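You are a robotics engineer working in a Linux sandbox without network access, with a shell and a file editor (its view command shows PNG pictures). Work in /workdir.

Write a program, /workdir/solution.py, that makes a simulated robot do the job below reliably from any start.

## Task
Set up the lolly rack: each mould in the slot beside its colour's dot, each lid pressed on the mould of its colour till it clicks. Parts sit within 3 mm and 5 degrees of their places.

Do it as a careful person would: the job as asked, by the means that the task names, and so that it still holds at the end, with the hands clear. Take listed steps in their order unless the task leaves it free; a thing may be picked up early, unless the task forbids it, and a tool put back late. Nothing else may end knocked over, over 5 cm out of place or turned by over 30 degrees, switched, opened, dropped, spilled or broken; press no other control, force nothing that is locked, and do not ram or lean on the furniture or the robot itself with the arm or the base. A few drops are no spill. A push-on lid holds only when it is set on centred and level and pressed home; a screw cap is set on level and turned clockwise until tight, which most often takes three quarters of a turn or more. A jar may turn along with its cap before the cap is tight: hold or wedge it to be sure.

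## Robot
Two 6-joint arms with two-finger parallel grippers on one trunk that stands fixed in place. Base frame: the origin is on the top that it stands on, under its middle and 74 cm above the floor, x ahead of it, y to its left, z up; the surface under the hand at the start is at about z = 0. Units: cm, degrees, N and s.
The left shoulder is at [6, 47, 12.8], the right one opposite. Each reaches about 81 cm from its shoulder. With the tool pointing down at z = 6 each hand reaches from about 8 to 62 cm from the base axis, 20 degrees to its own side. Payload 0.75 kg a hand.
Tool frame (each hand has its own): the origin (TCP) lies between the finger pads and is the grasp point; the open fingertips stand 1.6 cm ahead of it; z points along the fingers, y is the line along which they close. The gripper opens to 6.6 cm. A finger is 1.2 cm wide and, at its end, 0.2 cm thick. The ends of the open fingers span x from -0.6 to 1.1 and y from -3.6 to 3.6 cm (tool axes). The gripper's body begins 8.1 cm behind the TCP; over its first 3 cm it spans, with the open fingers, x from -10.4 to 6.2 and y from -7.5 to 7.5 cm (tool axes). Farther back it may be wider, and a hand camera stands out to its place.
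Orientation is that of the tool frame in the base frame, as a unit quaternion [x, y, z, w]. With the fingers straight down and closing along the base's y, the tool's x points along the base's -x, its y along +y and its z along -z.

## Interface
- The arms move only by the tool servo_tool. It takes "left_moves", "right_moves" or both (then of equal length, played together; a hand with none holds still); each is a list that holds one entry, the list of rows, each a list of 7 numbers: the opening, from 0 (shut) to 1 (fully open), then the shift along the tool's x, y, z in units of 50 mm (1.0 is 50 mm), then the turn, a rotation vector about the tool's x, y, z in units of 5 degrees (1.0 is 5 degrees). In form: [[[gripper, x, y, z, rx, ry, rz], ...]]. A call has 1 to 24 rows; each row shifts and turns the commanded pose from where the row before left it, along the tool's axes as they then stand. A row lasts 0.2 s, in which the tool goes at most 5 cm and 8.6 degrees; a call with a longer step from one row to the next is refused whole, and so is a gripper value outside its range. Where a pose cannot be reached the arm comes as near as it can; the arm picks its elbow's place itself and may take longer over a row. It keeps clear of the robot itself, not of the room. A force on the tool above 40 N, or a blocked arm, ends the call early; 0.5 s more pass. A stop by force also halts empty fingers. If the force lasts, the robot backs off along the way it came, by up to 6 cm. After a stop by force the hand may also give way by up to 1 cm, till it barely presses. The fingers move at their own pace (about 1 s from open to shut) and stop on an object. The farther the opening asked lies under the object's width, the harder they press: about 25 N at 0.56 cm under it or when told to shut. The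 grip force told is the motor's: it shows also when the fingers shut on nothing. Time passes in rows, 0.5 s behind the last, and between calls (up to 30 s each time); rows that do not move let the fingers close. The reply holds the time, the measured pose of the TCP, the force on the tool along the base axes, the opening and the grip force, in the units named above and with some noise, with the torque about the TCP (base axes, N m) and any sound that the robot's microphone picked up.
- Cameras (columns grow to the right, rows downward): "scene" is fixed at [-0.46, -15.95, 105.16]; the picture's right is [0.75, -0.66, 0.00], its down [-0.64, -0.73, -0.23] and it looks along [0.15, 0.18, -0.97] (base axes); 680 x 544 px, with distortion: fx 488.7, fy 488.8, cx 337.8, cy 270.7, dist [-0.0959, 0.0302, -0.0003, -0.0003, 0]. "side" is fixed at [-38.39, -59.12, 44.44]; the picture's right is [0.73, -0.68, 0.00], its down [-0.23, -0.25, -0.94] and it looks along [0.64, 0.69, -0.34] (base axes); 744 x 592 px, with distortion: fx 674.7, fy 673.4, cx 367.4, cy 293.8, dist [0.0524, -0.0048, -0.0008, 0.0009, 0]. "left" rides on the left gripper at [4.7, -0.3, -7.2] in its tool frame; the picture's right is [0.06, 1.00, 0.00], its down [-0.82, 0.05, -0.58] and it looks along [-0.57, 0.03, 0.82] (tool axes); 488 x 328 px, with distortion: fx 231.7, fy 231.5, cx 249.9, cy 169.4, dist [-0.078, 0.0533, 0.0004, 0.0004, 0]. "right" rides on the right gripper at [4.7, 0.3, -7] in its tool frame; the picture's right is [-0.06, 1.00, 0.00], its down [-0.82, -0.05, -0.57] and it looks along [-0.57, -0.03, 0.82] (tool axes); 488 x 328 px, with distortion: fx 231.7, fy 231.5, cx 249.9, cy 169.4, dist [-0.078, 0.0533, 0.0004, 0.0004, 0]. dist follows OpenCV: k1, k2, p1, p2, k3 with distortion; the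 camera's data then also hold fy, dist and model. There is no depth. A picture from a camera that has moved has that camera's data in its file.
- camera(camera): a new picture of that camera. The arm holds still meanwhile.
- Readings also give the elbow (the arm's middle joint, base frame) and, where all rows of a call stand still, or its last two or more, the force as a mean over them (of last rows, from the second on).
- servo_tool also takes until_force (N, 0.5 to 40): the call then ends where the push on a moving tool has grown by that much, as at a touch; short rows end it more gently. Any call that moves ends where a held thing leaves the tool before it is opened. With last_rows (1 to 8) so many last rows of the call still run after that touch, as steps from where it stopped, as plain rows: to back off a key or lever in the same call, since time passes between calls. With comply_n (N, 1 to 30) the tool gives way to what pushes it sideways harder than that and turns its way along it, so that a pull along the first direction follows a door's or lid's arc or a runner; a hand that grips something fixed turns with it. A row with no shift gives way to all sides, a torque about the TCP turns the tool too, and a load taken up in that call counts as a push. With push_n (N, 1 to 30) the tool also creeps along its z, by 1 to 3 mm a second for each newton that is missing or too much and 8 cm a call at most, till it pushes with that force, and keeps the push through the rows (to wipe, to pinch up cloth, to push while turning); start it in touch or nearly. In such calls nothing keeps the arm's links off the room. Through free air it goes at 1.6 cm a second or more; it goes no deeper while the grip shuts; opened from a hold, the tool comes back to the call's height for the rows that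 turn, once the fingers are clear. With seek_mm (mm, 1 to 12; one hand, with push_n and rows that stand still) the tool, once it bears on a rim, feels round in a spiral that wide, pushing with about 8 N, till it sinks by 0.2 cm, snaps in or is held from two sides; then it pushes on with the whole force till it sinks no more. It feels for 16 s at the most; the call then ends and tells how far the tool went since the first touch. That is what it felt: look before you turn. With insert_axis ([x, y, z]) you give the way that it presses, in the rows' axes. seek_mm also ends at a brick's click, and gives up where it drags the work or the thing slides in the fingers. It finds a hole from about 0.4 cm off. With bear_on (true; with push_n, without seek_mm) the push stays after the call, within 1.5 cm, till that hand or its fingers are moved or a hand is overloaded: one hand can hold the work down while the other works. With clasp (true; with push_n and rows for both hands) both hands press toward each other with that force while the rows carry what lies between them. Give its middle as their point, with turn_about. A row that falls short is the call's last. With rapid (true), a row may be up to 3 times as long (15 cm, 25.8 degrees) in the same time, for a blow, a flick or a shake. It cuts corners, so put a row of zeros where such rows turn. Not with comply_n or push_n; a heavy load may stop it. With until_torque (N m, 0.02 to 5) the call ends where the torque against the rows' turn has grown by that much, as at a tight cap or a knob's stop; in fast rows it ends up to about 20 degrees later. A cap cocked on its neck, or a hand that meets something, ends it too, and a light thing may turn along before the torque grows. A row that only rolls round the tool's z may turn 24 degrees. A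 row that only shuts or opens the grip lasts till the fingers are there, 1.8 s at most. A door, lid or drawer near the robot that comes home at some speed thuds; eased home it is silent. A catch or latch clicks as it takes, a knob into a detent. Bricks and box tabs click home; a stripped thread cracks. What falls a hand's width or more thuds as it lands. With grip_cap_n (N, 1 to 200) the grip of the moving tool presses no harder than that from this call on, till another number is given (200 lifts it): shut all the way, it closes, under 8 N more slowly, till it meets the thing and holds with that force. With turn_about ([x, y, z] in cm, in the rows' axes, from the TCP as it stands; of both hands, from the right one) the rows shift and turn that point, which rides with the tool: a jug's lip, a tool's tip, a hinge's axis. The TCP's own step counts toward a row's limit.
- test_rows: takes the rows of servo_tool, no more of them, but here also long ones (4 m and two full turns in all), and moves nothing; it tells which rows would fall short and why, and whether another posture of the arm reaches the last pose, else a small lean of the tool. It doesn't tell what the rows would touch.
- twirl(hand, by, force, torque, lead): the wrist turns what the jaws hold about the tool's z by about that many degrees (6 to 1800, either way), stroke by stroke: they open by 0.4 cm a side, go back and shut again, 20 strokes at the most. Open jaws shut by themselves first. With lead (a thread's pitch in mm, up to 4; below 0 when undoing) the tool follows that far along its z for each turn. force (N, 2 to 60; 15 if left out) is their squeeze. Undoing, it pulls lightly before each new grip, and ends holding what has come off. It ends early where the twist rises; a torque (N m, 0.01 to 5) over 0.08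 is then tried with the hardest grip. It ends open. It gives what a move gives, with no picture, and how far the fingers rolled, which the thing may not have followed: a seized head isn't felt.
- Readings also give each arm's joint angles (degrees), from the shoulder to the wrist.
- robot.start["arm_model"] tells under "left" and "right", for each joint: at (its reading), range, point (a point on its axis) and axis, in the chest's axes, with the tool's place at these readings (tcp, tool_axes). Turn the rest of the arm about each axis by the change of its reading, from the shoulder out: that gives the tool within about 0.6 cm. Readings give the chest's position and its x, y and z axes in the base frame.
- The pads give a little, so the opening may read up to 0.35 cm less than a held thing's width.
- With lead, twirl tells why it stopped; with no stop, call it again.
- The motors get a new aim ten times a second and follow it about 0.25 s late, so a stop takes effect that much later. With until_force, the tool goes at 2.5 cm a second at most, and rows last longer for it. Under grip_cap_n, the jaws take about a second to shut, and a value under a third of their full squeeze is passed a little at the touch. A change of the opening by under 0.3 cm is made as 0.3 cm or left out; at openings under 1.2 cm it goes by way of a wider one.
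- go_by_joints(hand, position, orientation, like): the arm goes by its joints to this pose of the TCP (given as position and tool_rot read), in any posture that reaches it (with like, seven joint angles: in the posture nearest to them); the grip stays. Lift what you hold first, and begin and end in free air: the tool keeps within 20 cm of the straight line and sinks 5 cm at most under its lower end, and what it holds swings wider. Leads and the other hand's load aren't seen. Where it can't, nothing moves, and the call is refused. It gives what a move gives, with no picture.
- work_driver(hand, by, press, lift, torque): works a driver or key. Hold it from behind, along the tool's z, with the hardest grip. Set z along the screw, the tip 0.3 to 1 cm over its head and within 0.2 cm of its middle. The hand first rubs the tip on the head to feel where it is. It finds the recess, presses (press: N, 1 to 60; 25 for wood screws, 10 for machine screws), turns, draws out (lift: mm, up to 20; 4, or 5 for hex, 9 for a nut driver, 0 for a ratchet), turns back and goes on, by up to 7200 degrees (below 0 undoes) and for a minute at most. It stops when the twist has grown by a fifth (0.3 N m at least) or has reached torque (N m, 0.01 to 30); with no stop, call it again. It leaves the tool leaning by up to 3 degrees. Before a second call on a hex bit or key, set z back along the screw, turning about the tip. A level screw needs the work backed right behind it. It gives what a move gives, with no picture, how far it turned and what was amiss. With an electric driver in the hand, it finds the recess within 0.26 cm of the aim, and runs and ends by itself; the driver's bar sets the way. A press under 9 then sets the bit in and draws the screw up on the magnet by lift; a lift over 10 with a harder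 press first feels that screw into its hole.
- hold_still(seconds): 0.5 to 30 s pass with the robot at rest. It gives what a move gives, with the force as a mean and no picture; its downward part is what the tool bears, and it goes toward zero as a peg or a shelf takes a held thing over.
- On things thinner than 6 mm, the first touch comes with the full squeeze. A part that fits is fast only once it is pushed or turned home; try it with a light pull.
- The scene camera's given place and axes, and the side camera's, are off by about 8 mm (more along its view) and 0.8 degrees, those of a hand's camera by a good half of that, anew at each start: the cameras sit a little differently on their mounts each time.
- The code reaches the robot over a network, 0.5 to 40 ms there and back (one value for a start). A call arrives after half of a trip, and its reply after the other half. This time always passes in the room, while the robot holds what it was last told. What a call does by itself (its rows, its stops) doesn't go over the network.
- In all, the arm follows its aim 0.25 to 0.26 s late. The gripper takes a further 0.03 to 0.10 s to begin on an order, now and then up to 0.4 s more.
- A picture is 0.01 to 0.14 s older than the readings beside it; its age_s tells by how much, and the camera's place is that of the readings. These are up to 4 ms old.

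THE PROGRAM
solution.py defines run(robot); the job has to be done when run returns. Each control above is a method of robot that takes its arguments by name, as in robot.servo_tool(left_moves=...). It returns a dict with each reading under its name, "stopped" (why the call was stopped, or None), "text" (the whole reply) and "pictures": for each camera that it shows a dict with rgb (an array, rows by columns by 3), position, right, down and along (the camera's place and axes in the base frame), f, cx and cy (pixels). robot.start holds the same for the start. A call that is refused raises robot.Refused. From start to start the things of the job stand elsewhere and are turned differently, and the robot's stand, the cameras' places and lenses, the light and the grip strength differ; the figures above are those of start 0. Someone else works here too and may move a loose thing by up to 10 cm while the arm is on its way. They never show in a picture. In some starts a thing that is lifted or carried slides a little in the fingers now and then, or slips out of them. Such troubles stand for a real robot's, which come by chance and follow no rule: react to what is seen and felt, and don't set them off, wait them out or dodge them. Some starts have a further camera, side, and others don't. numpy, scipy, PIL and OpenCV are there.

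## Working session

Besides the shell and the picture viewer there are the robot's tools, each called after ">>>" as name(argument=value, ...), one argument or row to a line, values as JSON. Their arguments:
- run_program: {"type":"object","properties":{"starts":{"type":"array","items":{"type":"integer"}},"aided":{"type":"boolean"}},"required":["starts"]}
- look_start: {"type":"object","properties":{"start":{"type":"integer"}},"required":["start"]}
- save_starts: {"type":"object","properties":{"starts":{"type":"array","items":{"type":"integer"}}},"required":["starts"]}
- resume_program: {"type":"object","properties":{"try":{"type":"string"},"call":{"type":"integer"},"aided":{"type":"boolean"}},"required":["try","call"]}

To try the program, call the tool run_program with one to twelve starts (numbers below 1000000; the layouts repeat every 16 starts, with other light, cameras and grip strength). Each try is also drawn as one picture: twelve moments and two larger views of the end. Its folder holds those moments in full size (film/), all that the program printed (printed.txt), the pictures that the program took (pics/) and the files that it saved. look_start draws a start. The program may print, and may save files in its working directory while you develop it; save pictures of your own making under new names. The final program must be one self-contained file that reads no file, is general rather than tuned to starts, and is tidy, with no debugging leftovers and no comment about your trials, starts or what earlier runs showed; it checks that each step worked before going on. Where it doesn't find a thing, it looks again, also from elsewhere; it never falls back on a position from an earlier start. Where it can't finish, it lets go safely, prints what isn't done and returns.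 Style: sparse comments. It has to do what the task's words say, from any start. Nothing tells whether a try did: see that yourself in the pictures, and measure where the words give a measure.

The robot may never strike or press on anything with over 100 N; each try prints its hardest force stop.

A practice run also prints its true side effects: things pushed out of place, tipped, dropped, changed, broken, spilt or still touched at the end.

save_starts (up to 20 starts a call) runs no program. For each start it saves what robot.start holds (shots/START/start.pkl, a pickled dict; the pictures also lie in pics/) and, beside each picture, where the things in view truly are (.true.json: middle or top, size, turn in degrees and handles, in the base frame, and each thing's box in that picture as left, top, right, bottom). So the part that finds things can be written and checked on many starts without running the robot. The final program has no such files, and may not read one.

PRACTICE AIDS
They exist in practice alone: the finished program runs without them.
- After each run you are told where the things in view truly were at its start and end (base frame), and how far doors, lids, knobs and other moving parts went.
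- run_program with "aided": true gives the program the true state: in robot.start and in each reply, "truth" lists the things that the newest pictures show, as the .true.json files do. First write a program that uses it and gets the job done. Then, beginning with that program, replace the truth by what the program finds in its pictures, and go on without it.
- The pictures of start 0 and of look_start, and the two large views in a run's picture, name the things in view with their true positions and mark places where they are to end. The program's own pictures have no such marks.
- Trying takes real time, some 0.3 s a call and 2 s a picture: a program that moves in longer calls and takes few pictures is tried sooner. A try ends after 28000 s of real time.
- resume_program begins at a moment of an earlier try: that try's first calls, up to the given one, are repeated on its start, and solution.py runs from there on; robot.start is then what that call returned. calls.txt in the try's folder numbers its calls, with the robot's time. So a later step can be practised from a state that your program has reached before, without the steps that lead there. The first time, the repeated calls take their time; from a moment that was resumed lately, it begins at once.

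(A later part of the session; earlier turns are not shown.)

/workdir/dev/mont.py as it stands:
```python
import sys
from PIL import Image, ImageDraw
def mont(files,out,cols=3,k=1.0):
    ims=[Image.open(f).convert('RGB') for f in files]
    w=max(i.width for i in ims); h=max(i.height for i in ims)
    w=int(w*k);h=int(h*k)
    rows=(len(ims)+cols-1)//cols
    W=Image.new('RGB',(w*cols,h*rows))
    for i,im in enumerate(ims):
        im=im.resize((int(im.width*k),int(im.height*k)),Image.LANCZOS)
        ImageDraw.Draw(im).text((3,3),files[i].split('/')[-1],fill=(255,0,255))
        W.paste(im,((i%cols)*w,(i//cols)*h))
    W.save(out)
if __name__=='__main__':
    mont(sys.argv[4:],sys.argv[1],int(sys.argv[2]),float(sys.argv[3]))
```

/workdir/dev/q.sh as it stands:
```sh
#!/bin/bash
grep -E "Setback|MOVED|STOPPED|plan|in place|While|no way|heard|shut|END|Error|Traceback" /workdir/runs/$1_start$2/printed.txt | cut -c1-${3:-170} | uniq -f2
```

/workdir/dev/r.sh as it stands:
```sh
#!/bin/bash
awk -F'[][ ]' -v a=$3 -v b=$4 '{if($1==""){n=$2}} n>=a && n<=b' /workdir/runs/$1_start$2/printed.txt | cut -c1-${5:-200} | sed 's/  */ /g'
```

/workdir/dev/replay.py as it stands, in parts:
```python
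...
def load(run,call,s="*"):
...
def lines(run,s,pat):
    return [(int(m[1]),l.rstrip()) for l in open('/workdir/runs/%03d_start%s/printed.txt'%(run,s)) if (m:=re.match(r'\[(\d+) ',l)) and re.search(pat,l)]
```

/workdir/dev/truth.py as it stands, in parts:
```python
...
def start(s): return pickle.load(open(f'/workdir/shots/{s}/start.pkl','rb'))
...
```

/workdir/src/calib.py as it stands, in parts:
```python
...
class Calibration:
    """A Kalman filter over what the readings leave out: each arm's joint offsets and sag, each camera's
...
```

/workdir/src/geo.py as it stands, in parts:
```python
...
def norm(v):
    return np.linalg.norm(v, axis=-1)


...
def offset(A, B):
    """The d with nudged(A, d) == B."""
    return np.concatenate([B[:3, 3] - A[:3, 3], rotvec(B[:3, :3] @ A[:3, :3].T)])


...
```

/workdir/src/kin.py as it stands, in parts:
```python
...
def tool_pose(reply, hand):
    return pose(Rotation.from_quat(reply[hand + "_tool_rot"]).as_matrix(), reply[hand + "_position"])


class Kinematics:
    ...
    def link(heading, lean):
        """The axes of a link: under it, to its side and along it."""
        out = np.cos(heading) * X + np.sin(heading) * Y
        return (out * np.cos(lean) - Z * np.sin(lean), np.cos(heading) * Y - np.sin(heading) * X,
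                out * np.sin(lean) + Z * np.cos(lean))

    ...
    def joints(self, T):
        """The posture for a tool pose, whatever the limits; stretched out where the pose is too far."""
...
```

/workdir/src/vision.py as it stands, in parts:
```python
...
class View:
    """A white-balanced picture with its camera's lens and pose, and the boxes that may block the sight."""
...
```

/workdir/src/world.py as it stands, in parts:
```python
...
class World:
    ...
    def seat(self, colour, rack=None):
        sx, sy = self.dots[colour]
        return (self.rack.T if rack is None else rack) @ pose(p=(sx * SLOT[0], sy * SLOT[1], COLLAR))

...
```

```bash
cd /workdir; dev/r.sh 016 21 554 590 150; dev/r.sh 016 21 629 660 150; ls runs/016_start21/ov | awk -F_ '$1>=554 && $1<=660' | tr '\n' ' '
```

```text
[554 805s] rack scene True share 1.00 n 145 moved [-0.04 0.03 0.02 -0. -0.02 0.02]
[554 805s] survey rl:32,-23/101 
[554 805s] plan red lid pick R Tx-105 > hand over L Hy28 > fit
[557 810s] locate red lid q 0.93 (array([ 32.06, -23.31, 1.83]), 102) 0.42 true [32.1, -23.4, 1.8] yaw -63.0 tilt 103
[557 810s] rack right True share 0.82 n 27 moved [ 0.17 -0.09 0.1 0.13 -0.16 -0.25]
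[557 810s] holder True share 0.95 [ 0.3 -0.01 0.1 0.12 0.05 0.08]
[557 810s] leaflet True share 1.00 [ 0.32 -0.02 0.01 0.11 -0.01 -1.64]
[557 810s] plan red lid pick R Tx-105 > hand over L Hy28 > fit
[560 814s] see red lid q 0.81 [-0.11 -0.16 0.15 -3.68 8.38 0.25] 
[562 816s] see red lid q 0.78 [-0.16 -0.05 -0.06 -2.73 5.45 0.06] 
[562 816s] rack right False share 1.00 n 10 moved [ 0.02 -0.04 -0.04 0.03 0.01 0.01]
[562 816s] holder True share 1.00 [-0.04 -0.05 0. 0.04 -0.07 0.04]
[562 816s] leaflet False share 1.00 [0. 0. 0. 0. 0. 0.]
Setback with the red lid: something is in the fingers' way.
[569 825s] rack scene True share 1.00 n 145 moved [-0.05 0.04 0.02 -0.01 -0.02 0.06]
[569 825s] survey rl:32,-23/89 
[569 825s] plan red lid pick R Tx-90 > hand over L Hy28 > fit
[572 831s] locate red lid q 0.96 (array([ 32.04, -23.34, 1.82]), 101) 1.11 true [32.1, -23.4, 1.8] yaw -63.0 tilt 103
[572 831s] rack right True share 0.74 n 20 moved [ 0.12 -0.1 0.02 0. 0.02 -0.11]
[572 831s] holder True share 0.90 [ 0. -0.01 0.1 0.09 0.02 0.23]
[572 831s] leaflet True share 1.00 [ 0.29 -0.02 0.01 0.12 -0.02 -1.62]
[572 831s] plan red lid pick R Tx-105 > hand over L Hy28 > fit
[575 834s] see red lid q 0.82 [-0.15 -0.15 0.16 -3.48 8.05 0.19] 
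[577 836s] see red lid q 0.80 [-0.08 -0.03 0.09 -2.95 5.87 -0.18] 
[577 836s] rack right False share 1.00 n 10 moved [ 0.02 -0.05 -0.04 0.03 0. 0.01]
[577 836s] holder True share 0.97 [ 0.26 -0.04 -0.01 -0.05 -0.02 -0.13]
[577 836s] leaflet False share 1.00 [0. 0. 0. 0. 0. 0.]
Setback with the red lid: something is in the fingers' way.
[584 846s] rack scene True share 1.00 n 144 moved [-0.05 0.05 0.02 -0.01 -0.01 0.05]
[584 846s] survey rl:32,-23/88 
[584 846s] plan red lid pick R Tx-90 > hand over L Hy28 > fit
[587 851s] locate red lid q 0.94 (array([ 32.03, -23.34, 1.86]), 100) 1.17 true [32.1, -23.4, 1.8] yaw -63.0 tilt 103
[587 851s] rack right True share 0.86 n 24 moved [ 0.14 -0.04 0.03 0.2 -0.1 -0.27]
[587 851s] holder True share 0.93 [-0.04 0. 0.1 0.06 0.02 0.16]
[587 851s] leaflet True share 1.00 [ 0.29 -0.02 0.01 0.12 -0.02 -1.66]
[587 851s] plan red lid pick R Tx-105 > hand over L Hy28 > fit
[590 854s] see red lid q 0.81 [-0.13 -0.15 0.08 -3.7 7.71 0. ] 
[629 905s] rack scene True share 1.00 n 145 moved [-0.04 0.02 0.01 -0.01 -0.02 0.06]
[629 905s] survey rl:32,-23/89 
[629 905s] plan red lid pick R Tx-90 > hand over L Hy28 > fit
[632 910s] locate red lid q 0.96 (array([ 31.99, -23.38, 1.92]), 103) 1.4 true [32.1, -23.4, 1.8] yaw -63.0 tilt 103
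[632 910s] rack right True share 0.75 n 21 moved [ 0.12 -0.06 0.04 0.08 -0.01 -0.25]
[632 910s] holder True share 0.95 [-0.15 0.03 0.08 0.03 0.02 0.15]
[632 910s] leaflet True share 1.00 [ 0.19 -0.02 0.01 0.11 -0.01 -1.6 ]
[632 910s] plan red lid pick R Tx-105 > hand over L Hy28 > fit
[635 914s] see red lid q 0.85 [-0.22 -0.15 0.45 -1.06 2.31 0.2 ] 
[637 915s] see red lid q 0.84 [ 0.1 0.03 -0.31 -3.39 7.43 -0.04] 
[639 917s] see red lid q 0.83 [-0.02 0. -0.13 -2.98 6.8 -0.04] 
[639 917s] rack right True share 1.00 n 14 moved [ 0.02 -0.02 -0.02 0.02 -0.01 0.03]
[639 917s] holder True share 1.00 [ 0.39 -0.05 0. 0.1 -0.08 -0.04]
[639 917s] leaflet False share 1.00 [0. 0. 0. 0. 0. 0.]
[641 919s] see red lid q 0.72 [-0.07 -0.05 -0.4 -2.04 4.38 -0.23] 
[643 921s] see red lid q 0.62 [-0.02 -0.02 0.19 0.42 5.5 -0.66] 
[644 923s] !!MOVED leaflet [52.8, -7.4, 13.3] -> [53.7, -7.3, 13.3] -91.0 0
[646 925s] settle 2 calls [0.06 0.15 0.32] -> [-0.04 -0.1 -0.07 -0.11 0.28 -0.26]
[647 925s] see red lid q 0.54 [-0.07 -0.04 -0.22 2.58 3. -0.74] 
[655 936s] settle 7 calls [0.05 0.14 0.36] -> [ 0.07 0.14 0.33 -0.33 0.75 0.15]
[656 936s] see red lid q 0.52 [-0.07 0.05 0.17 2.2 3.91 -0.41] 
[657 937s] shut 0.68
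[659 940s] held red lid q 0.79 w 0.68 change [ -0.4 0.08 -0.1 7.04 -17.7 1.1 ] vs Tx-120 [-0. -0.07 -0.78 5.23 -2.29 1.15] true [32.1
[659 940s] plan red lid hand over L Hy28 > fit
554_scene.jpg 557_right.jpg 560_right.jpg 562_right.jpg 569_scene.jpg 572_right.jpg 575_right.jpg 577_right.jpg 584_scene.jpg 587_right.jpg 590_right.jpg 592_right.jpg 599_scene.jpg 602_right.jpg 605_right.jpg 607_right.jpg 614_scene.jpg 617_right.jpg 620_right.jpg 622_right.jpg 629_scene.jpg 632_right.jpg 635_right.jpg 637_right.jpg 639_right.jpg 641_right.jpg 643_right.jpg 647_right.jpg 656_right.jpg 659_right.jpg 
```

```bash
cd /workdir; o=runs/016_start21/ov; python3 dev/mont.py dev/a.png 2 0.9 $o/557_right.jpg $o/560_right.jpg $o/562_right.jpg $o/656_right.jpg; cat src/vision.py
```

```text
from kin import *


# Pictures and the fitting of shapes to them.

TINTS = {"red": (0, 11, 17, 0.30, 0.50), "yellow": (47, 9, 13, 0.36, 0.56), "green": (132, 24, 36, 0.18, 0.36),
         "blue": (222, 14, 24, 0.25, 0.45), "wood": (27, 8, 12, 0.2, 0.32)}


def sample(image, uv, outside=None):
    uv = np.asarray(uv, np.float32)
    border = {"borderMode": cv2.BORDER_REPLICATE} if outside is None else {"borderValue": outside}
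    if uv.ndim == 2:
        return sample(image, uv[None], outside)[0] if len(uv) else np.zeros(0)
    return cv2.remap(image, uv[..., 0], uv[..., 1], cv2.INTER_LINEAR, **border)


def fill(mask, outlines, grow=0):
    """Paints the convex hulls of sets of pixels."""
    for uv in outlines:
        hull = cv2.convexHull(np.rint(np.clip(uv, -3000, 3000) * 4).astype(np.int32))
        cv2.fillConvexPoly(mask, hull, 1, shift=2)
        if grow:
            cv2.polylines(mask, [hull], True, 1, 2 * grow, shift=2)
    return mask


class View:
    """A white-balanced picture with its camera's lens and pose, and the boxes that may block the sight."""

    def __init__(self, name, data):
        self.name = name
        rgb = np.asarray(data["rgb"])[:, :, :3].astype(np.float32)
        self.size = np.array(rgb.shape[1::-1])
        some = rgb[::4, ::4].reshape(-1, 3)
        grey = some[(some.max(1) > 45) & (some.max(1) < 245) & (np.ptp(some, axis=1) < 0.3 * some.max(1))]
        if len(grey) > 200:
            rgb /= np.median(grey / grey.mean(1, keepdims=True), axis=0) ** np.float32(0.7)
        self.rgb = rgb
        self.hue, self.saturation, self.value = cv2.split(cv2.cvtColor(cv2.GaussianBlur(rgb, (0, 0), 0.6), cv2.COLOR_RGB2HSV))
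        self.light, self.white = np.log(self.value + 5), np.log(rgb.min(2) + 60)
        self.tints = {}
        self.f = np.array([data["f"], data.get("fy", data["f"])], float)
        self.c = np.array([data["cx"], data["cy"]], float)
        self.dist = np.array(data.get("dist", np.zeros(5)), float)
        u, _, vt = np.linalg.svd(np.array([data["right"], data["down"], data["along"]], float).T)
        self.T = self.given = pose(u @ vt, data["position"])
        self.blockers, self.glare = TABLE, False

    @property
    def eye(self):
        return self.T[:3, 3]

    def tint(self, colour, faint=False):
        """How surely each pixel has that colour, from 0 to 1; with faint, a pale sheen of it counts too."""
        if colour not in self.tints:
            hue, near, far, pale, full = TINTS[colour]
            alike = ramp(np.abs((self.hue - hue + 180) % 360 - 180), far, near)
            sure = alike * ramp(self.saturation, pale, full) * ramp(self.saturation * self.value, 6, 13)
            self.tints[colour] = sure, 0.6 * sure + 0.4 * alike * ramp(self.saturation * self.value / (self.value + 15), 0.02, 0.16)
        return self.tints[colour][faint]

    def local(self, pts):
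        return (pts - self.eye) @ self.T[:3, :3]

    def scale(self, point):
        """Pixels per cm there."""
        return self.f[0] / max(self.local(point)[2], 3)

    def project(self, pts):
        cam = self.local(pts)
        n = cam[..., :2] / np.maximum(cam[..., 2:], 0.3)
        x, y = n[..., 0], n[..., 1]
        k1, k2, p1, p2, k3 = self.dist
        r2 = np.minimum(x * x + y * y, 1.9)
        bent = n * (1 + r2 * (k1 + r2 * (k2 + r2 * k3)))[..., None]
        bent[..., 0] += 2 * p1 * x * y + p2 * (r2 + 2 * x * x)
        bent[..., 1] += 2 * p2 * x * y + p1 * (r2 + 2 * y * y)
        return bent * self.f + self.c

    def ray(self, uv):
        K = np.array([[self.f[0], 0, self.c[0]], [0, self.f[1], self.c[1]], [0, 0, 1]])
        return unit(self.T[:3, :3] @ np.append(cv2.undistortPoints(np.array([[uv]], float), K, self.dist), 1))

    def on_plane(self, uv, z):
        d = self.ray(uv)
        return self.eye + d * (z - self.eye[2]) / min(d[2], -1e-3)

    def within(self, uv, border=3):
        return ((uv > border) & (uv < self.size - 1 - border)).all(-1)

    def shows(self, pts):
        return self.within(self.project(pts)) & (self.local(pts)[:, 2] > 1) & ~hidden(self.eye, pts, self.blockers)

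    def mask(self, pieces, grow=0):
        ahead = [p for p in pieces if self.local(p)[:, 2].max() > 0.5]
        return fill(np.zeros(self.size[::-1], np.uint8), [self.project(p) for p in ahead], grow) > 0


def along_loop(view, loop, spacing):
    """Points along a closed line in space, their pixels and outward normals in the picture."""
    uv = view.project(loop)
    step = np.roll(uv, -1, 0) - uv
    length = np.minimum(norm(step), 600) + 1e-9
    ends = np.cumsum(length)
    s = np.arange(spacing / 2, ends[-1], spacing)
    i = np.searchsorted(ends, s)
    t = 1 - (ends[i] - s) / length[i]
    far = np.maximum(view.local(loop)[:, 2], 0.3)
    t = t * far[i] / (t * far[i] + (1 - t) * np.roll(far, -1)[i])
    pts = loop[i] + t[:, None] * (np.roll(loop, -1, 0) - loop)[i]
    sense = np.sign(np.sum(uv[:, 0] * step[:, 1] - uv[:, 1] * step[:, 0]))
    return pts, view.project(pts), sense * unit(step[i, ::-1] * (1, -1))


def inside(polygon, uv):
    edge, to = np.roll(polygon, -1, 0) - polygon, uv[:, None] - polygon
    side = edge[:, 0] * to[..., 1] - edge[:, 1] * to[..., 0]
    return (side >= 0).all(1) | (side <= 0).all(1)


def hull_of(view, piece):
    return piece[cv2.convexHull(view.project(piece).astype(np.float32), returnPoints=False)[:, 0]]


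def outline(view, pieces, spacing):
    """Points on the silhouette of a union of convex pieces."""
    loops = [hull_of(view, p) for p in pieces]
    hulls = [view.project(loop) for loop in loops]
    found = []
    for k, loop in enumerate(loops):
        pts, uv, normals = along_loop(view, loop, spacing)
        keep = np.ones(len(pts), bool)
        for hull in hulls[:k] + hulls[k + 1:]:
            keep &= ~inside(hull, uv + 2 * normals)
        found.append((pts[keep], uv[keep], normals[keep]))
    return [np.vstack(column) for column in zip(*found)]


def find_edges(view, image, pts, uv, normals, reach, least):
    """Looks along each normal for where the image falls. Gives the points that have such an edge, the normals,
    the edges' distances in pixels, their weights, and how many points were looked at."""
    keep = view.shows(pts) & view.within(uv, reach / 2 + 3)
    pts, uv, normals = pts[keep], uv[keep], normals[keep]
    if not len(pts):
        return pts, normals, np.zeros(0), np.zeros(0), 0
    t = np.arange(-reach - 3, reach + 3.1, 0.5)
    across = uv[:, None] + t[None, :, None] * normals[:, None]
    total = np.cumsum(sample(image, across), axis=1)
    k = np.arange(6, len(t) - 6)
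    fall = (total[:, k - 1] - total[:, k - 5] - total[:, k + 4] + total[:, k]) / 4
    best = np.argmax(fall * (1 - 0.35 * np.abs(t[k]) / reach), axis=1)
    rows = np.arange(len(pts))
    strength, best = fall[rows, best], best + 6
    near = sample(view.rgb, across)[rows[:, None], best[:, None] + np.arange(-5, 6)]
    change = near[:, 0] + near[:, 1] - near[:, -1] - near[:, -2]
    slope = np.maximum(np.einsum("ijk,ik->ij", near[:, :-2] - near[:, 2:], change), 0) ** 2
    distance = t[best] + slope @ np.arange(-2, 2.1, 0.5) / (slope.sum(1) + 1e-6)
    good = strength > least
    return pts[good], normals[good], distance[good], np.minimum(strength[good] / (2.5 * least), 1), len(pts)


def rack_lines(view, T):
    """The rack top's edges with the normals pointing away from the white."""
    spacing = np.clip(0.5 * view.scale(T[:3, 3]), 2.5, 6)
    pts, uv, normals = along_loop(view, apply(T, ring(10.5, 6.5, 0)), spacing)
    side = ((view.project(pts - RACK_TOP * T[:3, 2]) - uv) * normals).sum(1)
    keep = (side < 0) | (side > 12)  # a side wall seen as a thin strip blurs the edge
    found = [(pts[keep], uv[keep], normals[keep])]
    for sx, sy in QUADRANTS:
        for loop, (x, y), share in ((ring(*SLOT_HALF, 0), SLOT, 1.0), (ring(DOT_RADIUS, DOT_RADIUS, 0, DOT_RADIUS), DOT, 0.5)):
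            pts, uv, normals = along_loop(view, apply(T, loop + (sx * x, sy * y, 0)), spacing * share)
            found.append((pts, uv, -normals))
    return [np.vstack(column) for column in zip(*found)]


def creases(view, shape, T, spacing, reach):
    """The lines within a part seen from above, with the normals pointing to their dark side."""
    rim, *floor = (apply(T, crease) for crease in shape.creases)
    pts, uv, normals = along_loop(view, rim, spacing)
    if floor:
        inner, at, way = along_loop(view, floor[0], spacing)
        keep, also, way = slice(None), inside(view.project(rim), at + (reach + 2) * way), -way
    else:
        handle = hull_of(view, shape.at(T)[0])
        inner, at, way = along_loop(view, handle, spacing / 1.5)
        keep = ~inside(view.project(handle), uv)
        also = inside(view.project(rim), at + (reach + 2) * way) & ((inner - T[:3, 3]) @ T[:3, 2] < 1.2)
    return [np.vstack([a[keep], b[also]]) for a, b in ((pts, inner), (uv, at), (-normals, way))]


def edges_of(view, shape, colour, T, reach):
    if shape is RACK:
        return find_edges(view, view.white, *rack_lines(view, T), reach, 0.05)
    if shape is LEAFLET:
        return find_edges(view, view.white, *along_loop(view, apply(T, PAGE), 6), reach, 0.15)
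    spacing = np.clip((0.6 if shape is HOLDER else 0.25) * view.scale(T[:3, 3]), 2, 8 if shape is HOLDER else 5)
    pts, uv, normals = outline(view, shape.at(T), spacing)
    if shape is HOLDER or spacing < 2.5 or between(T[:3, 2], view.eye - T[:3, 3]) > 60:
        return find_edges(view, view.tint(colour, reach <= 5), pts, uv, normals, reach, 0.1)
    # Sides seen at a grazing angle mirror what lies beyond them.
    height = (pts - T[:3, 3]) @ T[:3, 2] - shape.creases[0][0, 2]
    keep = (height > -0.05) | (between(T[:3, 2], view.eye - pts) > 28) | ((height < -2) & (not view.glare))
    found = [find_edges(view, view.tint(colour, reach <= 5), pts[keep], uv[keep], normals[keep], reach, 0.1)]
    if reach <= 8:
        least = 0.1 if shape.name == "mould" else 0.06
        found.append(find_edges(view, view.light, *creases(view, shape, T, spacing, reach), reach, least))
    return [np.concatenate(column) for column in list(zip(*found))[:4]] + [sum(f[4] for f in found)]


class Fit:
    """Moves the pose T till the edges of its shape lie on those in the pictures. Holds the pose, what the
    pictures alone tell about it, and how many of its edges were found."""

    def __init__(self, views, shape, colour, T, prior, reaches=(10, 7, 5, 3, 2, 2), expected=None):
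        expected, pull = T if expected is None else expected, np.linalg.inv(prior)
        for reach in reaches:
            rows, misses, weights, looked = [], [], [], 0
            for view in views:
                pts, normals, distance, weight, count = edges_of(view, shape, colour, T, reach)
                uv = view.project(pts)
                slope = np.stack([((view.project(pts + 0.01 * e) - uv) * normals).sum(1) / 0.01 for e in (X, Y, Z)], 1)
                rows.append(np.hstack([slope, np.cross(pts - T[:3, 3], slope)]))
                misses.append(distance)
                weights.append(weight * min(1.0, 40 / max(len(pts), 1)))
                looked += count
            J, miss, weight = np.vstack(rows), np.concatenate(misses), np.concatenate(weights)
            step, back = np.zeros(6), offset(T, expected)
            for scale in (reach, reach / 2, reach / 4, reach / 4):
                w = weight / (1 + ((miss - J @ step) / scale) ** 2) / 0.5 ** 2
                self.information = J.T @ (J * w[:, None])
                step = np.linalg.solve(self.information + pull, J.T @ (w * miss) + pull @ back)
            T = nudged(T, step)
        self.T, self.matched = T, int((np.abs(miss - J @ step) < 1.0).sum())
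        self.share = self.matched / max(looked, 1)


def slid(view, shape, colour, T, most):
    """T moved across the view, by up to so many cm, to where its lines best meet edges."""
    if shape is RACK:
        (pts, uv, normals), image, cap = rack_lines(view, T), view.white, 0.4
    else:
        (pts, uv, normals), image, cap = outline(view, shape.at(T), 3.0), view.tint(colour), 1.0
    scale = view.scale(T[:3, 3])
    pixels = min(most * scale, 70)
    stride = max(1.5, pixels / 14)
    steps = np.arange(-pixels, pixels + 0.1, stride)
    shifts = np.stack(np.meshgrid(steps, steps), -1).reshape(-1, 2)
    keep = np.flatnonzero(view.shows(pts))
    keep = keep[::1 + len(keep) // 160]
    if len(keep) < 8:
        return T
    at, n = uv[keep] + shifts[:, None], normals[keep] * max(2.0, stride)
    score = (np.clip(sample(image, at - n) - sample(image, at + n), -cap / 2, cap) * view.within(at)).sum(1)
    return shifted(T, view.T[:3, :2] @ shifts[np.argmax(score * (1 - 0.15 * norm(shifts) / pixels))] / scale)


def reaches(view, T, within):
    """How far to look for edges in the rounds of a fit, in pixels, when the pose is known to within so many cm."""
    first = np.clip(within * view.scale(T[:3, 3]), 3, 16)
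    return [int(r) for r in np.geomspace(first, 2, 6).round()]
```

View /workdir/dev/a.png

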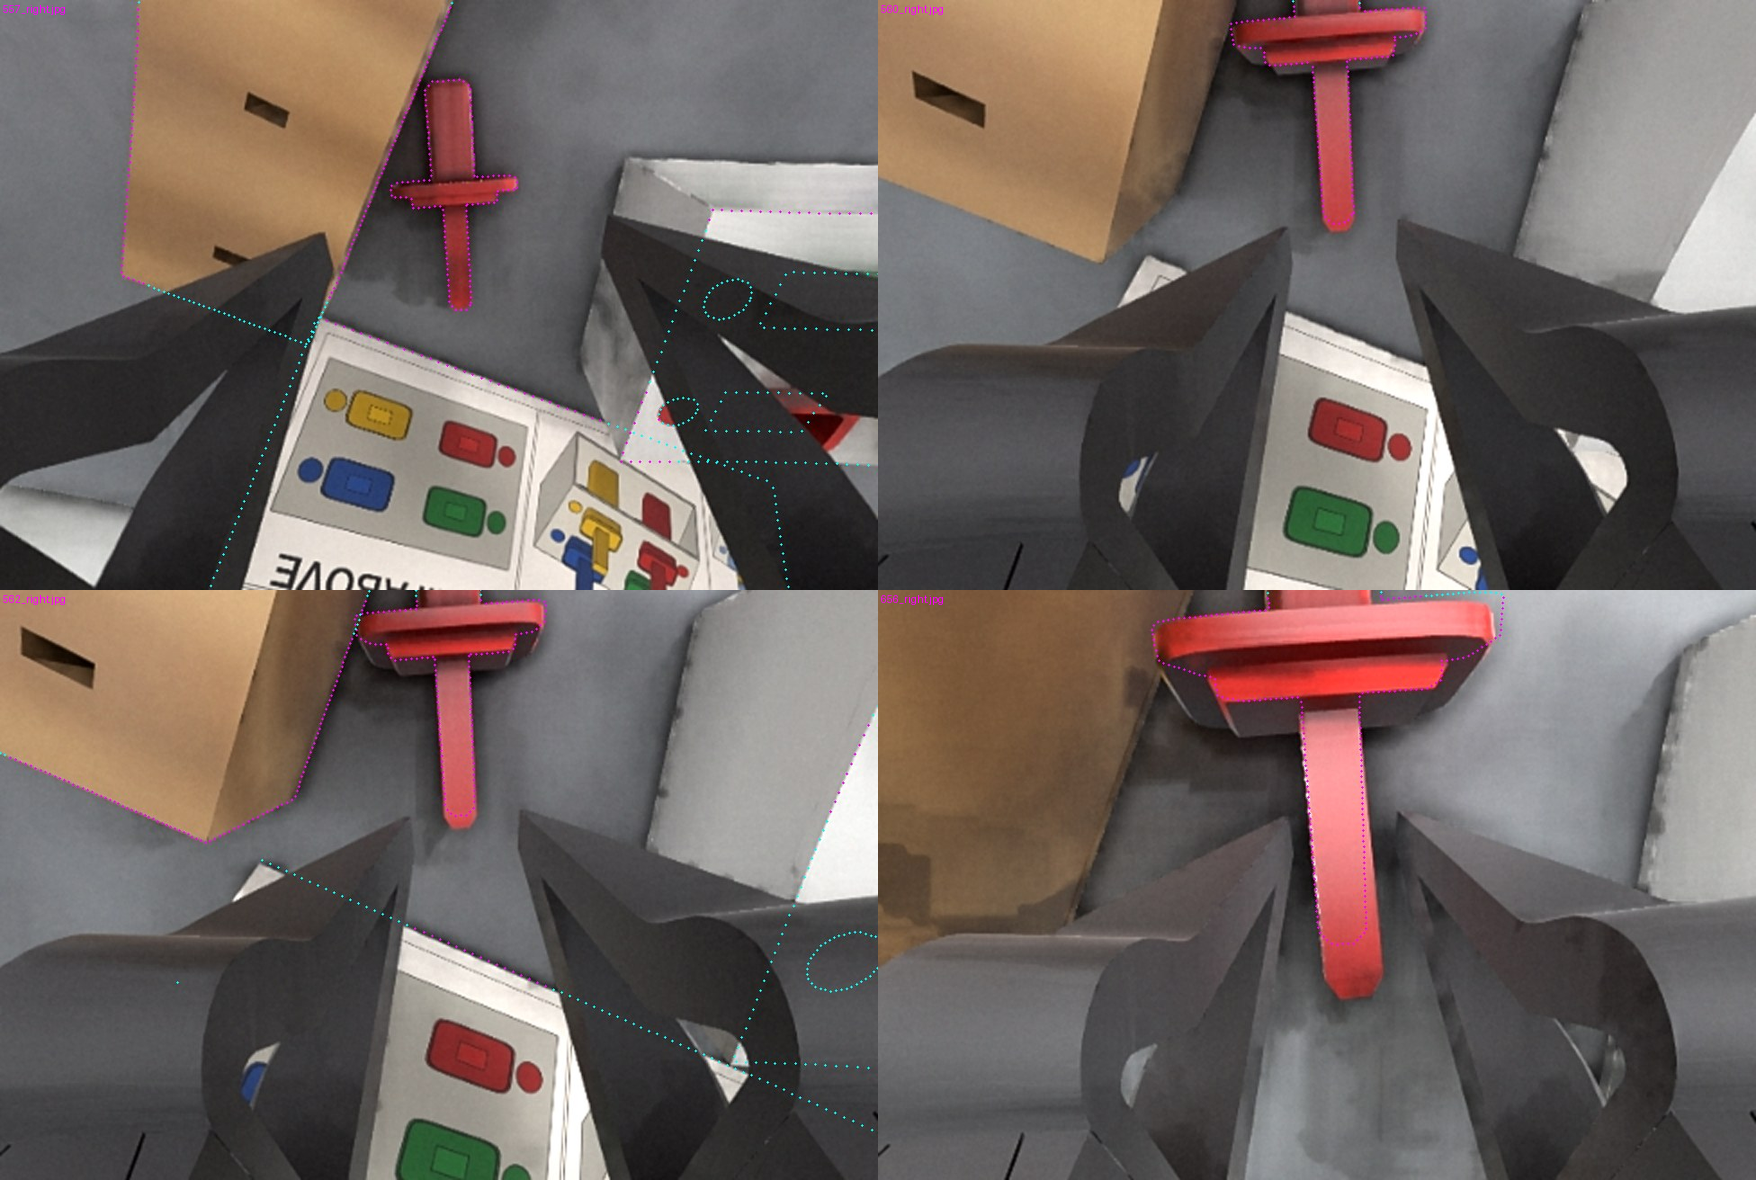

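```bash
cd /workdir; dev/r.sh 016 21 99 135 170 | head -60; dev/q.sh 016 24 | grep -E "green"
```

```text
[99 172s] held green mould q 0.79 w 2.64 change [-0.39 0.13 0.32 0.36 1.74 -0.12] vs Hy14 [-0.48 0.01 0.28 0.6 -2.54 -0.46] true [8.3, 10.4, 12.5] yaw -131.0 t
[99 172s] plan green mould fit
[101 177s] rack right True share 0.87 n 91 moved [ 0.06 -0.03 -0.07 0.09 -0.22 0.01]
[101 177s] held green mould q 0.95 w 2.64 change [ 0.07 -0.02 0.41 -0.58 0.62 0.61] vs Hy14 [-0.41 -0.01 0.68 0.02 -1.92 0.16] true [27.4, -9.3, 15.8] yaw -68.0 
[103 179s] rack right True share 0.86 n 95 moved [ 0.04 0.03 -0.05 -0.01 -0.32 0. ]
[103 179s] held green mould q 0.94 w 2.64 change [-0. 0. -0.01 -0.13 -0.06 0.05] vs Hy14 [-0.41 -0.01 0.68 -0.11 -1.98 0.21] true [27.9, -9.5, 13.2] yaw -68.0 
[105 182s] settle 2 calls [-0.25 0.09 -0.01] -> [0. 0.02 0.02 0.03 0.05 0. ]
[106 182s] rack right True share 0.90 n 94 moved [ 0.04 0.02 -0.07 0.15 -0.29 0.07]
[106 182s] held green mould q 0.93 w 2.64 change [-0. 0. -0.01 0.09 -0.02 0.06] vs Hy14 [-0.41 -0.01 0.66 -0.02 -2. 0.27] true [27.9, -9.4, 13.2] yaw -68.0 
[109 186s] settle 3 calls [-0.2 0.2 0.05] -> [ 0.02 0.03 0.1 -0. 0.07 -0.05]
[110 186s] rack right True share 0.88 n 93 moved [ 0. 0.01 -0.02 0.13 -0.27 0.06]
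[110 186s] held green mould q 0.93 w 2.64 change [-0. -0. -0.01 0.09 -0.01 0.02] vs Hy14 [-0.41 -0.01 0.65 0.07 -2.02 0.29] true [27.9, -9.4, 13.3] yaw -68.0 
[116 194s] settle 6 calls [-0.13 0.19 0.1 ] -> [-0.04 -0. 0.01 -0.09 0.2 0.08]
[117 194s] rack right True share 0.88 n 94 moved [ 0. -0. -0.03 0.11 -0.26 0.04]
[117 194s] held green mould q 0.93 w 2.64 change [ 0.01 -0. -0.02 -0.02 0.07 -0.06] vs Hy14 [-0.41 -0.01 0.63 0.05 -1.95 0.24] true [27.8, -9.4, 13.2] yaw -67.0 
[123 202s] settle 6 calls [-0.24 0.15 0.04] -> [-0.04 0. 0.07 -0.15 0.18 0.15]
[124 202s] rack right True share 0.89 n 94 moved [ 0. 0. -0.03 0.09 -0.23 0.03]
[124 202s] held green mould q 0.95 w 2.64 change [ 0. -0. -0.01 0.1 -0.04 -0.01] vs Hy14 [-0.41 -0.01 0.62 0.15 -1.98 0.23] true [27.8, -9.4, 13.2] yaw -67.0 
[126 205s] settle 2 calls [-0.25 0.16 0.06] -> [ 0.01 -0. 0.07 -0.09 0.1 0.13]
Setback with the green mould: it does not line up with its seat.
[133 214s] held green mould q 0.88 w 2.64 change [ 0.03 0. -0.05 -0.07 0.58 -0.22] vs Hy14 [-0.38 -0.01 0.56 0.08 -1.41 0.01] true [24.3, -51.8, 27.1] yaw 180.0
[134 214s] rack scene True share 0.97 n 227 moved [ 0.07 0.01 0.06 -0.03 0.01 -0.1 ]
[134 214s] survey gm:24,-52/12 ym:36,14/2 rm:29,32/4 bl:25,-45/103 gl:45,-40/97 yl:18,-23/101 rl:32,-23/103 
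[134 214s] plan green mould fit
[97 185s] plan green mould pick R Hx7 > fit
[116 214s] plan green mould fit
Setback with the green mould: it does not line up with its seat.
[167 276s] plan green mould set down R Hy0 > fit
[174 292s] plan green mould pick R Hy0 > fit
[190 311s] plan green mould fit
The green mould is in place.
[349 552s] plan green lid pick R Tx105 > hand over L Hx36 > fit
[365 574s] plan green lid hand over L Hx36 > fit
[384 606s] plan green lid fit
Setback with the green lid: the rack is not where it was.
[426 672s] plan green lid fit
Setback with the green lid: the rack is not where it was.
[438 691s] plan green lid fit
Setback with the green lid: the rack is not where it was.
[550 861s] plan green lid pick L Hx36 > fit
[553 866s] plan green lid pick L Tx90 > hand over R Hy0 > fit
[563 879s] plan green lid hand over R Hy0 > fit
[579 903s] plan green lid fit
The green lid is in place.
```

```bash
cd /workdir/dev; cat > se2.py <<'E'
from replay import *
np.set_printoptions(suppress=True,linewidth=200,precision=2)
for c in (103,106,110,117,124):
    J,W,v=load(16,c,21); a=W.arms['right']
    rep=tool_pose(W.link.reply,'right')
    print(c,'reply q',a.kin.joints(rep),'cam q',a.kin.joints(W.link.tools['right']),'true',a.q, 'seat',W.seat('green')[:3,3])
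E
python3 se2.py; sed -n 105,126p ../runs/016_start21/calls.txt | cut -c1-250
```

```text
103 reply q [ 54.73  21.04  75.83  11.36  76.56 -63.1 ] cam q [ 55.05  21.35  75.33  11.38  77.02 -62.74] true [ 55.17  21.19  75.6   10.39  77.   -59.12] seat [27.69 -9.45  9.33]
106 reply q [ 54.93  21.06  75.66  11.1   76.54 -62.84] cam q [ 55.21  21.44  75.14  11.2   76.93 -62.55] true [ 55.32  21.29  75.42  10.21  76.92 -58.94] seat [27.69 -9.4   9.35]
110 reply q [ 54.82  21.1   75.52  11.24  76.67 -63.05] cam q [ 55.17  21.39  75.04  11.18  77.09 -62.61] true [ 55.28  21.25  75.32  10.2   77.1  -59.  ] seat [27.7  -9.42  9.32]
117 reply q [ 54.83  21.16  75.53  11.34  76.86 -63.21] cam q [ 55.12  21.5   75.02  11.41  77.31 -62.84] true [ 55.22  21.38  75.3   10.43  77.33 -59.23] seat [27.67 -9.44  9.36]
124 reply q [ 54.85  21.15  75.46  11.34  76.93 -63.18] cam q [ 55.15  21.47  75.03  11.4   77.33 -62.8 ] true [ 55.26  21.35  75.31  10.42  77.36 -59.19] seat [27.67 -9.45  9.36]
105 181.7 s servo_tool
106 181.8 s camera
107 183.2 s servo_tool
108 184.5 s servo_tool
109 185.9 s servo_tool
110 185.9 s camera
111 187.3 s servo_tool
112 188.7 s servo_tool
113 190.0 s servo_tool
114 191.3 s servo_tool
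115 192.6 s servo_tool
116 194.0 s servo_tool
117 194.0 s camera
118 195.4 s servo_tool
119 196.7 s servo_tool
120 198.3 s servo_tool
121 199.6 s servo_tool
122 200.9 s servo_tool
123 202.2 s servo_tool
124 202.3 s camera
125 203.7 s servo_tool
126 205.0 s servo_tool
```

```bash
cd /workdir; cat src/calib.py;  dev/r.sh 016 24 116 160 170 | grep -v "held" | head -40
```

```text
from vision import *


class Calibration:
    """A Kalman filter over what the readings leave out: each arm's joint offsets and sag, each camera's
    mount, and the place of the rack, which serves as the target."""

    JOINTS = np.radians([0.6, 1.0, 1.2, 2.2, 2.5, 2.2, 1.0, 1.0, 0.8])
    MOUNT = np.r_[[0.3] * 3, np.radians([0.3] * 3)]
    SCENE = np.r_[0.6, 0.6, 1.0, np.radians([0.6] * 3)]
    FIRST = {"left": 0, "right": 15, "scene": 30}
    TARGET = slice(36, 39)

    def __init__(self, start):
        self.arms = {h: Kinematics(start, h) for h in HANDS}
        self.mounts = {h: inv(tool_pose(start, h)) @ View(h, start["pictures"][h]).given for h in HANDS}
        self.x = np.zeros(39)
        self.P = np.diag(np.r_[self.JOINTS, self.MOUNT, self.JOINTS, self.MOUNT, self.SCENE, 1, 1, 1] ** 2)

    def rack(self, x=None):
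        x, y, yaw = (self.x if x is None else x)[self.TARGET]
        return flat(x, y, math.degrees(yaw), RACK_TOP)

    def set_rack(self, T, within):
        self.x[self.TARGET] = T[0, 3], T[1, 3], math.radians(yaw_of(T))
        self.P[self.TARGET, :] = self.P[:, self.TARGET] = 0
        self.P[self.TARGET, self.TARGET] = np.diag([within, within, within / 15]) ** 2

    def let_rack_drift(self, by):
        self.P[self.TARGET, self.TARGET] += np.diag([by, by, by / 10]) ** 2

    def slack(self, hand, q, x):
        """True less read joint angles."""
        own = x[self.FIRST[hand]:][:9]
        return np.degrees(own[:6] + self.arms[hand].load(q) * (0, own[6], own[7], own[8], own[8], 0))

    def true(self, hand, read, x=None):
        q = self.arms[hand].joints(read)
        return self.arms[hand].forward(q + self.slack(hand, q, self.x if x is None else x))

    def reading(self, hand, q):
        """The joint readings at which the arm truly has the posture q."""
        return q - self.slack(hand, q, self.x)

    def mount(self, hand, x=None):
        return nudged(self.mounts[hand], (self.x if x is None else x)[self.FIRST[hand] + 9:][:6])

    def camera(self, view, x=None):
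        x = self.x if x is None else x
        if view.name == "scene":
            return nudged(view.given, x[30:36])
        return self.true(view.name, view.given @ inv(self.mounts[view.name]), x) @ self.mount(view.name, x)

    def expect(self, view):
        """Where the rack should appear in the view, the slopes of that pose, and its covariance."""
        def predict(x):
            return view.T @ inv(self.camera(view, x)) @ self.rack(x)
        H, now, first = np.zeros((6, len(self.x))), predict(self.x), self.FIRST[view.name]
        for i in [*range(first, first + (6 if view.name == "scene" else 15)), 36, 37, 38]:
            H[:, i] = offset(now, predict(self.x + 1e-4 * np.eye(len(self.x))[i])) / 1e-4
        return now, H, H @ self.P @ H.T

    def see_rack(self, view, found):
        """Takes in a fit of the rack, unless it is too far from what is believed."""
        expected, H, S = self.expect(view)
        S = S + np.linalg.inv(found.information + np.linalg.inv(spread(5, 20))) + spread(0.1, 0.2)
        miss = offset(expected, found.T)
        if miss @ np.linalg.solve(S, miss) > 30:
            return False
        K = self.P @ H.T @ np.linalg.inv(S)
        self.x, self.P = self.x + K @ miss, self.P - K @ S @ K.T
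        return True
[116 214s] plan green mould fit
[118 218s] rack right True share 0.89 n 154 moved [-0.04 -0.06 0.02 -0.05 -0.11 0.05]
[126 229s] settle 7 calls [-0.01 0.11 0.13] -> [-0.08 -0.01 0.01 -0.01 0.23 0.02]
[127 229s] rack right True share 0.83 n 129 moved [-0.04 -0.03 0.02 -0.07 -0.24 -0.02]
[129 232s] settle 2 calls [-0.12 -0.17 -0.04] -> [ 0.02 0.03 -0.04 -0.15 -0.25 -0.15]
[130 232s] rack right True share 0.80 n 122 moved [-0.06 -0.03 0.04 -0.04 -0.18 -0.01]
[137 242s] settle 7 calls [-0.01 -0.16 -0.05] -> [ 0.06 -0.01 -0.08 0.04 -0.23 -0.21]
[138 242s] rack right True share 0.80 n 122 moved [-0. -0.04 0.04 -0.04 -0.2 -0.03]
[145 251s] settle 7 calls [-0.04 -0.19 -0.1 ] -> [-0.03 -0.04 -0.05 0.06 -0.29 -0.13]
[146 251s] rack right True share 0.90 n 128 moved [-0.02 -0.02 0.02 -0.07 -0.27 -0.07]
[153 261s] settle 7 calls [-0.05 -0.25 -0.04] -> [ 0.1 -0.1 -0.01 0.04 -0.31 0. ]
[154 261s] rack right True share 0.88 n 119 moved [-0.01 -0.01 0.03 -0.03 -0.17 -0.02]
[159 268s] settle 5 calls [ 0.01 -0.3 -0.01] -> [ 0.02 -0.03 -0. 0.18 -0.25 -0.14]
Setback with the green mould: it does not line up with its seat.
```

```bash
cd /workdir/dev; cat > se3.py <<'E'
from replay import *
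np.set_printoptions(suppress=True,linewidth=200,precision=2)
for s in (21,24,13,2,7,9,15,22,30,16,4,12):
  d='/workdir/runs/016_start%d'%s
  st=pickle.load(open(d+'/start.pkl','rb')); C=Calibration(st)
  calls=sorted(int(x[:-4]) for x in os.listdir(d+'/st'))
  fs=sorted((x for x in glob.glob(d+'/pics/*.json') if '/000_' not in x and 'true' not in x),key=lambda x:int(x.split('/')[-1].split('_')[0]))
  out={'left':[],'right':[]}
  for c,f in zip(calls,fs):
    name=f.split('_')[-1][:-5]
    if name=='scene': continue
    data=json.load(open(f)); data=data.get('camera',data) if isinstance(data.get('camera'),dict) else data
    data['rgb']=np.zeros((8,8,3))
    rep=pickle.load(open(d+'/st/%03d.pkl'%c,'rb'))['reply']
    T=inv(tool_pose(rep,name))@View(name,data).given@inv(C.mounts[name])
    o=offset(np.eye(4),T); out[name].append(np.r_[o[:3],np.degrees(o[3:])])
  for h in out: print(s,h,len(out[h]),np.median(out[h],0),np.std(out[h],0), st[h+'_position'],st[h+'_tool_rot'])
E
python3 se3.py
```

```text
21 left 67 [ 0.06  0.03 -0.03 -0.16 -0.03  0.05] [0.04 0.03 0.03 0.05 0.09 0.06] [33.57, 11.28, 24.36] [0.001, 1.0, 0.005, -0.004]
21 right 100 [-0.11  0.07  0.03 -0.19  0.08  0.05] [0.09 0.05 0.03 0.11 0.08 0.05] [32.26, -14.63, 24.41] [0.0, 1.0, -0.004, -0.004]
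24 left 48 [-0.02 -0.05 -0.   -0.01  0.03  0.09] [0.04 0.05 0.02 0.07 0.06 0.04] [39.56, 46.96, 20.4] [0.0, 1.0, 0.001, -0.006]
24 right 98 [ 0.05  0.02  0.    0.02  0.04 -0.04] [0.08 0.08 0.02 0.05 0.06 0.05] [26.0, -32.85, 37.3] [0.0, 1.0, -0.003, -0.002]
13 left 76 [ 0.01  0.06  0.01  0.   -0.12 -0.01] [0.03 0.04 0.02 0.05 0.04 0.05] [34.14, 9.54, 24.34] [0.001, 1.0, 0.005, -0.003]
13 right 48 [-0.06 -0.07  0.02 -0.09  0.05  0.01] [0.09 0.07 0.06 0.06 0.05 0.05] [33.14, -12.53, 24.32] [0.0, 1.0, -0.005, -0.004]
2 left 98 [ 0.04  0.01 -0.    0.03 -0.04 -0.03] [0.05 0.02 0.02 0.06 0.05 0.05] [33.38, 11.91, 26.98] [0.0, 1.0, 0.005, -0.003]
2 right 32 [-0.04 -0.02 -0.   -0.12 -0.02 -0.02] [0.07 0.05 0.03 0.05 0.05 0.05] [27.67, -8.66, 28.3] [0.0, 1.0, -0.004, -0.002]
7 left 85 [ 0.1  -0.04  0.03  0.08 -0.04  0.04] [0.03 0.03 0.02 0.06 0.05 0.05] [34.36, 23.86, 24.47] [0.001, 1.0, 0.003, -0.003]
7 right 31 [-0.13  0.02 -0.03 -0.03 -0.02 -0.02] [0.07 0.03 0.03 0.06 0.07 0.05] [34.52, -8.13, 26.5] [-0.001, 1.0, -0.005, -0.004]
9 left 79 [ 0.04 -0.01 -0.01 -0.04  0.04  0.05] [0.04 0.05 0.03 0.06 0.05 0.05] [27.64, 31.49, 32.83] [0.001, 1.0, 0.003, -0.002]
9 right 44 [-0.11  0.02 -0.01 -0.07 -0.04 -0.05] [0.09 0.08 0.04 0.06 0.04 0.06] [29.02, -1.0, 24.24] [-0.001, 1.0, -0.005, -0.003]
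15 left 58 [-0.08 -0.03  0.   -0.02 -0.07  0.05] [0.05 0.05 0.03 0.05 0.05 0.05] [29.02, 1.23, 24.15] [0.001, 1.0, 0.008, -0.003]
15 right 75 [ 0.17  0.03 -0.01  0.03  0.06  0.04] [0.08 0.07 0.02 0.05 0.05 0.05] [30.63, -28.5, 31.21] [0.0, 1.0, -0.003, -0.004]
22 left 139 [ 0.1   0.01 -0.    0.06 -0.09 -0.02] [0.03 0.04 0.02 0.06 0.06 0.05] [34.36, 8.62, 24.3] [0.0, 1.0, 0.005, -0.003]
22 right 63 [-0.02 -0.03  0.02 -0.01 -0.05  0.05] [0.09 0.07 0.03 0.07 0.07 0.04] [31.32, -16.51, 24.44] [-0.001, 1.0, -0.003, -0.004]
30 left 57 [-0.03  0.04  0.01  0.05  0.04  0.1 ] [0.03 0.02 0.03 0.05 0.06 0.04] [30.05, 47.04, 31.68] [0.002, 1.0, 0.001, -0.003]
30 right 80 [ 0.02 -0.01 -0.   -0.   -0.02  0.02] [0.04 0.05 0.02 0.05 0.05 0.05] [35.22, -41.03, 32.02] [0.0, 1.0, 0.0, -0.004]
16 left 65 [-0.06 -0.05 -0.02  0.16  0.01 -0.09] [0.04 0.05 0.01 0.08 0.06 0.05] [31.93, 15.37, 24.48] [0.0, 1.0, 0.003, -0.004]
16 right 45 [-0.    0.03 -0.01 -0.09 -0.01  0.06] [0.04 0.04 0.02 0.07 0.07 0.05] [34.1, -9.52, 24.27] [0.0, 1.0, -0.005, -0.004]
4 left 95 [ 0.02  0.03  0.    0.07  0.01 -0.03] [0.04 0.05 0.02 0.06 0.06 0.05] [30.56, 18.01, 24.49] [0.0, 1.0, 0.004, -0.004]
4 right 45 [-0.04 -0.04  0.03 -0.01 -0.09  0.01] [0.1  0.08 0.07 0.05 0.07 0.05] [34.35, -8.79, 24.28] [-0.001, 1.0, -0.005, -0.004]
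12 left 69 [-0.    0.01  0.03  0.08 -0.03  0.04] [0.03 0.03 0.02 0.07 0.08 0.06] [39.72, 47.06, 30.39] [0.001, 1.0, 0.0, -0.005]
12 right 77 [ 0.02 -0.1   0.02 -0.03 -0.24 -0.07] [0.04 0.05 0.03 0.06 0.07 0.05] [36.87, -37.32, 30.85] [-0.002, 1.0, -0.001, -0.004]
```

```bash
cd /workdir/dev; cat > se4.py <<'E'
from replay import *
np.set_printoptions(suppress=True,linewidth=200,precision=2)
A=[];B=[]
for s in (21,24,13,2,7,9,15,22,30,16,4,12):
  d='/workdir/runs/016_start%d'%s
  st=pickle.load(open(d+'/start.pkl','rb')); C=Calibration(st)
  calls=sorted(int(x[:-4]) for x in os.listdir(d+'/st'))
  fs=sorted((x for x in glob.glob(d+'/pics/*.json') if '/000_' not in x and 'true' not in x),key=lambda x:int(x.split('/')[-1].split('_')[0]))
  inn={c:np.array(re.search(r'moved \[(.*)\]',l)[1].split(),float) for c,l in lines(16,s,r'rack (left|right) True')}
  last={}; n=0
  for c,f in zip(calls,fs):
    name=f.split('_')[-1][:-5]
    if name=='scene': continue
    data=json.load(open(f)); data=data.get('camera',data) if isinstance(data.get('camera'),dict) else data
    data['rgb']=np.zeros((8,8,3))
    rep=pickle.load(open(d+'/st/%03d.pkl'%c,'rb'))['reply']
    R=tool_pose(rep,name); T=View(name,data).given@inv(C.mounts[name])
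    dd=T[:3,3]-R[:3,3]
    if s==21 and name=='right' and c<135: print(c,R[:3,3],dd,data.get('age_s'))
    if c in inn:
        if name in last and norm(last[name][0]-R[:3,3])>2 and c>60: A.append(dd-last[name][1]); B.append(inn[c][:3])
        last[name]=R[:3,3],dd
A=np.array(A);B=np.array(B); ok=norm(B)<0.8; A,B=A[ok],B[ok]
print(len(A),A.std(0),B.std(0),(A*B).sum(0)/(A*A).sum(0))
E
python3 se4.py; cat ../runs/016_start21/pics/$(ls ../runs/016_start21/pics | grep right.json | sed -n 5p)
```

```text
24 [28.02 -7.56 28.85] [-0.06  0.15 -0.02] 0.05
26 [ 20.5  -17.55  22.3 ] [0.04 0.13 0.06] 0.053
28 [ 31.43 -17.51  22.35] [-0.16  0.23  0.1 ] 0.05
30 [23.62 -9.74 25.09] [-0.18  0.15 -0.03] 0.032
32 [22.52 -7.12 22.14] [0.09 0.05 0.06] 0.028
34 [ 29.67 -11.26  22.7 ] [-0.01  0.19  0.  ] 0.021
78 [ 9.96  7.73 16.28] [-0.09  0.14 -0.01] 0.031
81 [ 7.51 10.1  16.11] [0.01 0.11 0.04] 0.036
84 [ 7.48 10.56 11.51] [-0.01  0.13 -0.02] 0.034
88 [ 7.75 10.43 11.64] [-0.01  0.15  0.  ] 0.027
92 [ 7.72 10.16 11.43] [-0.05  0.17 -0.  ] 0.029
94 [ 8.   10.57  8.76] [-0.01  0.13 -0.01] 0.033
96 [ 7.72 10.28  8.86] [0.01 0.16 0.01] 0.038
99 [ 7.69 10.23 16.95] [0.01 0.14 0.01] 0.035
101 [27.23 -9.4  20.9 ] [-0.18  0.17 -0.01] 0.031
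103 [27.75 -9.61 18.28] [-0.18  0.19  0.04] 0.038
106 [27.73 -9.52 18.35] [-0.15  0.21 -0.01] 0.042
110 [27.77 -9.52 18.4 ] [-0.17  0.18  0.03] 0.048
117 [27.7  -9.55 18.35] [-0.17  0.19  0.01] 0.031
124 [27.69 -9.54 18.39] [-0.18  0.18 -0.01] 0.051
133 [ 25.01 -51.76  32.11] [0.02 0.01 0.01] 0.038
398 [0.05 0.04 0.02] [0.06 0.09 0.06] [0.1  0.06 0.39]
{"position": [24.96, -14.52, 32.19], "right": [-0.5435, -0.7409, -0.3944], "down": [-0.8171, 0.3595, 0.4506], "along": [-0.1921, 0.5672, -0.8009], "f": 231.7, "cx": 249.9, "cy": 169.4, "fy": 231.5, "dist": [-0.078, 0.0533, 0.0004, 0.0004, 0], "model": "radial", "age_s": 0.032}
```

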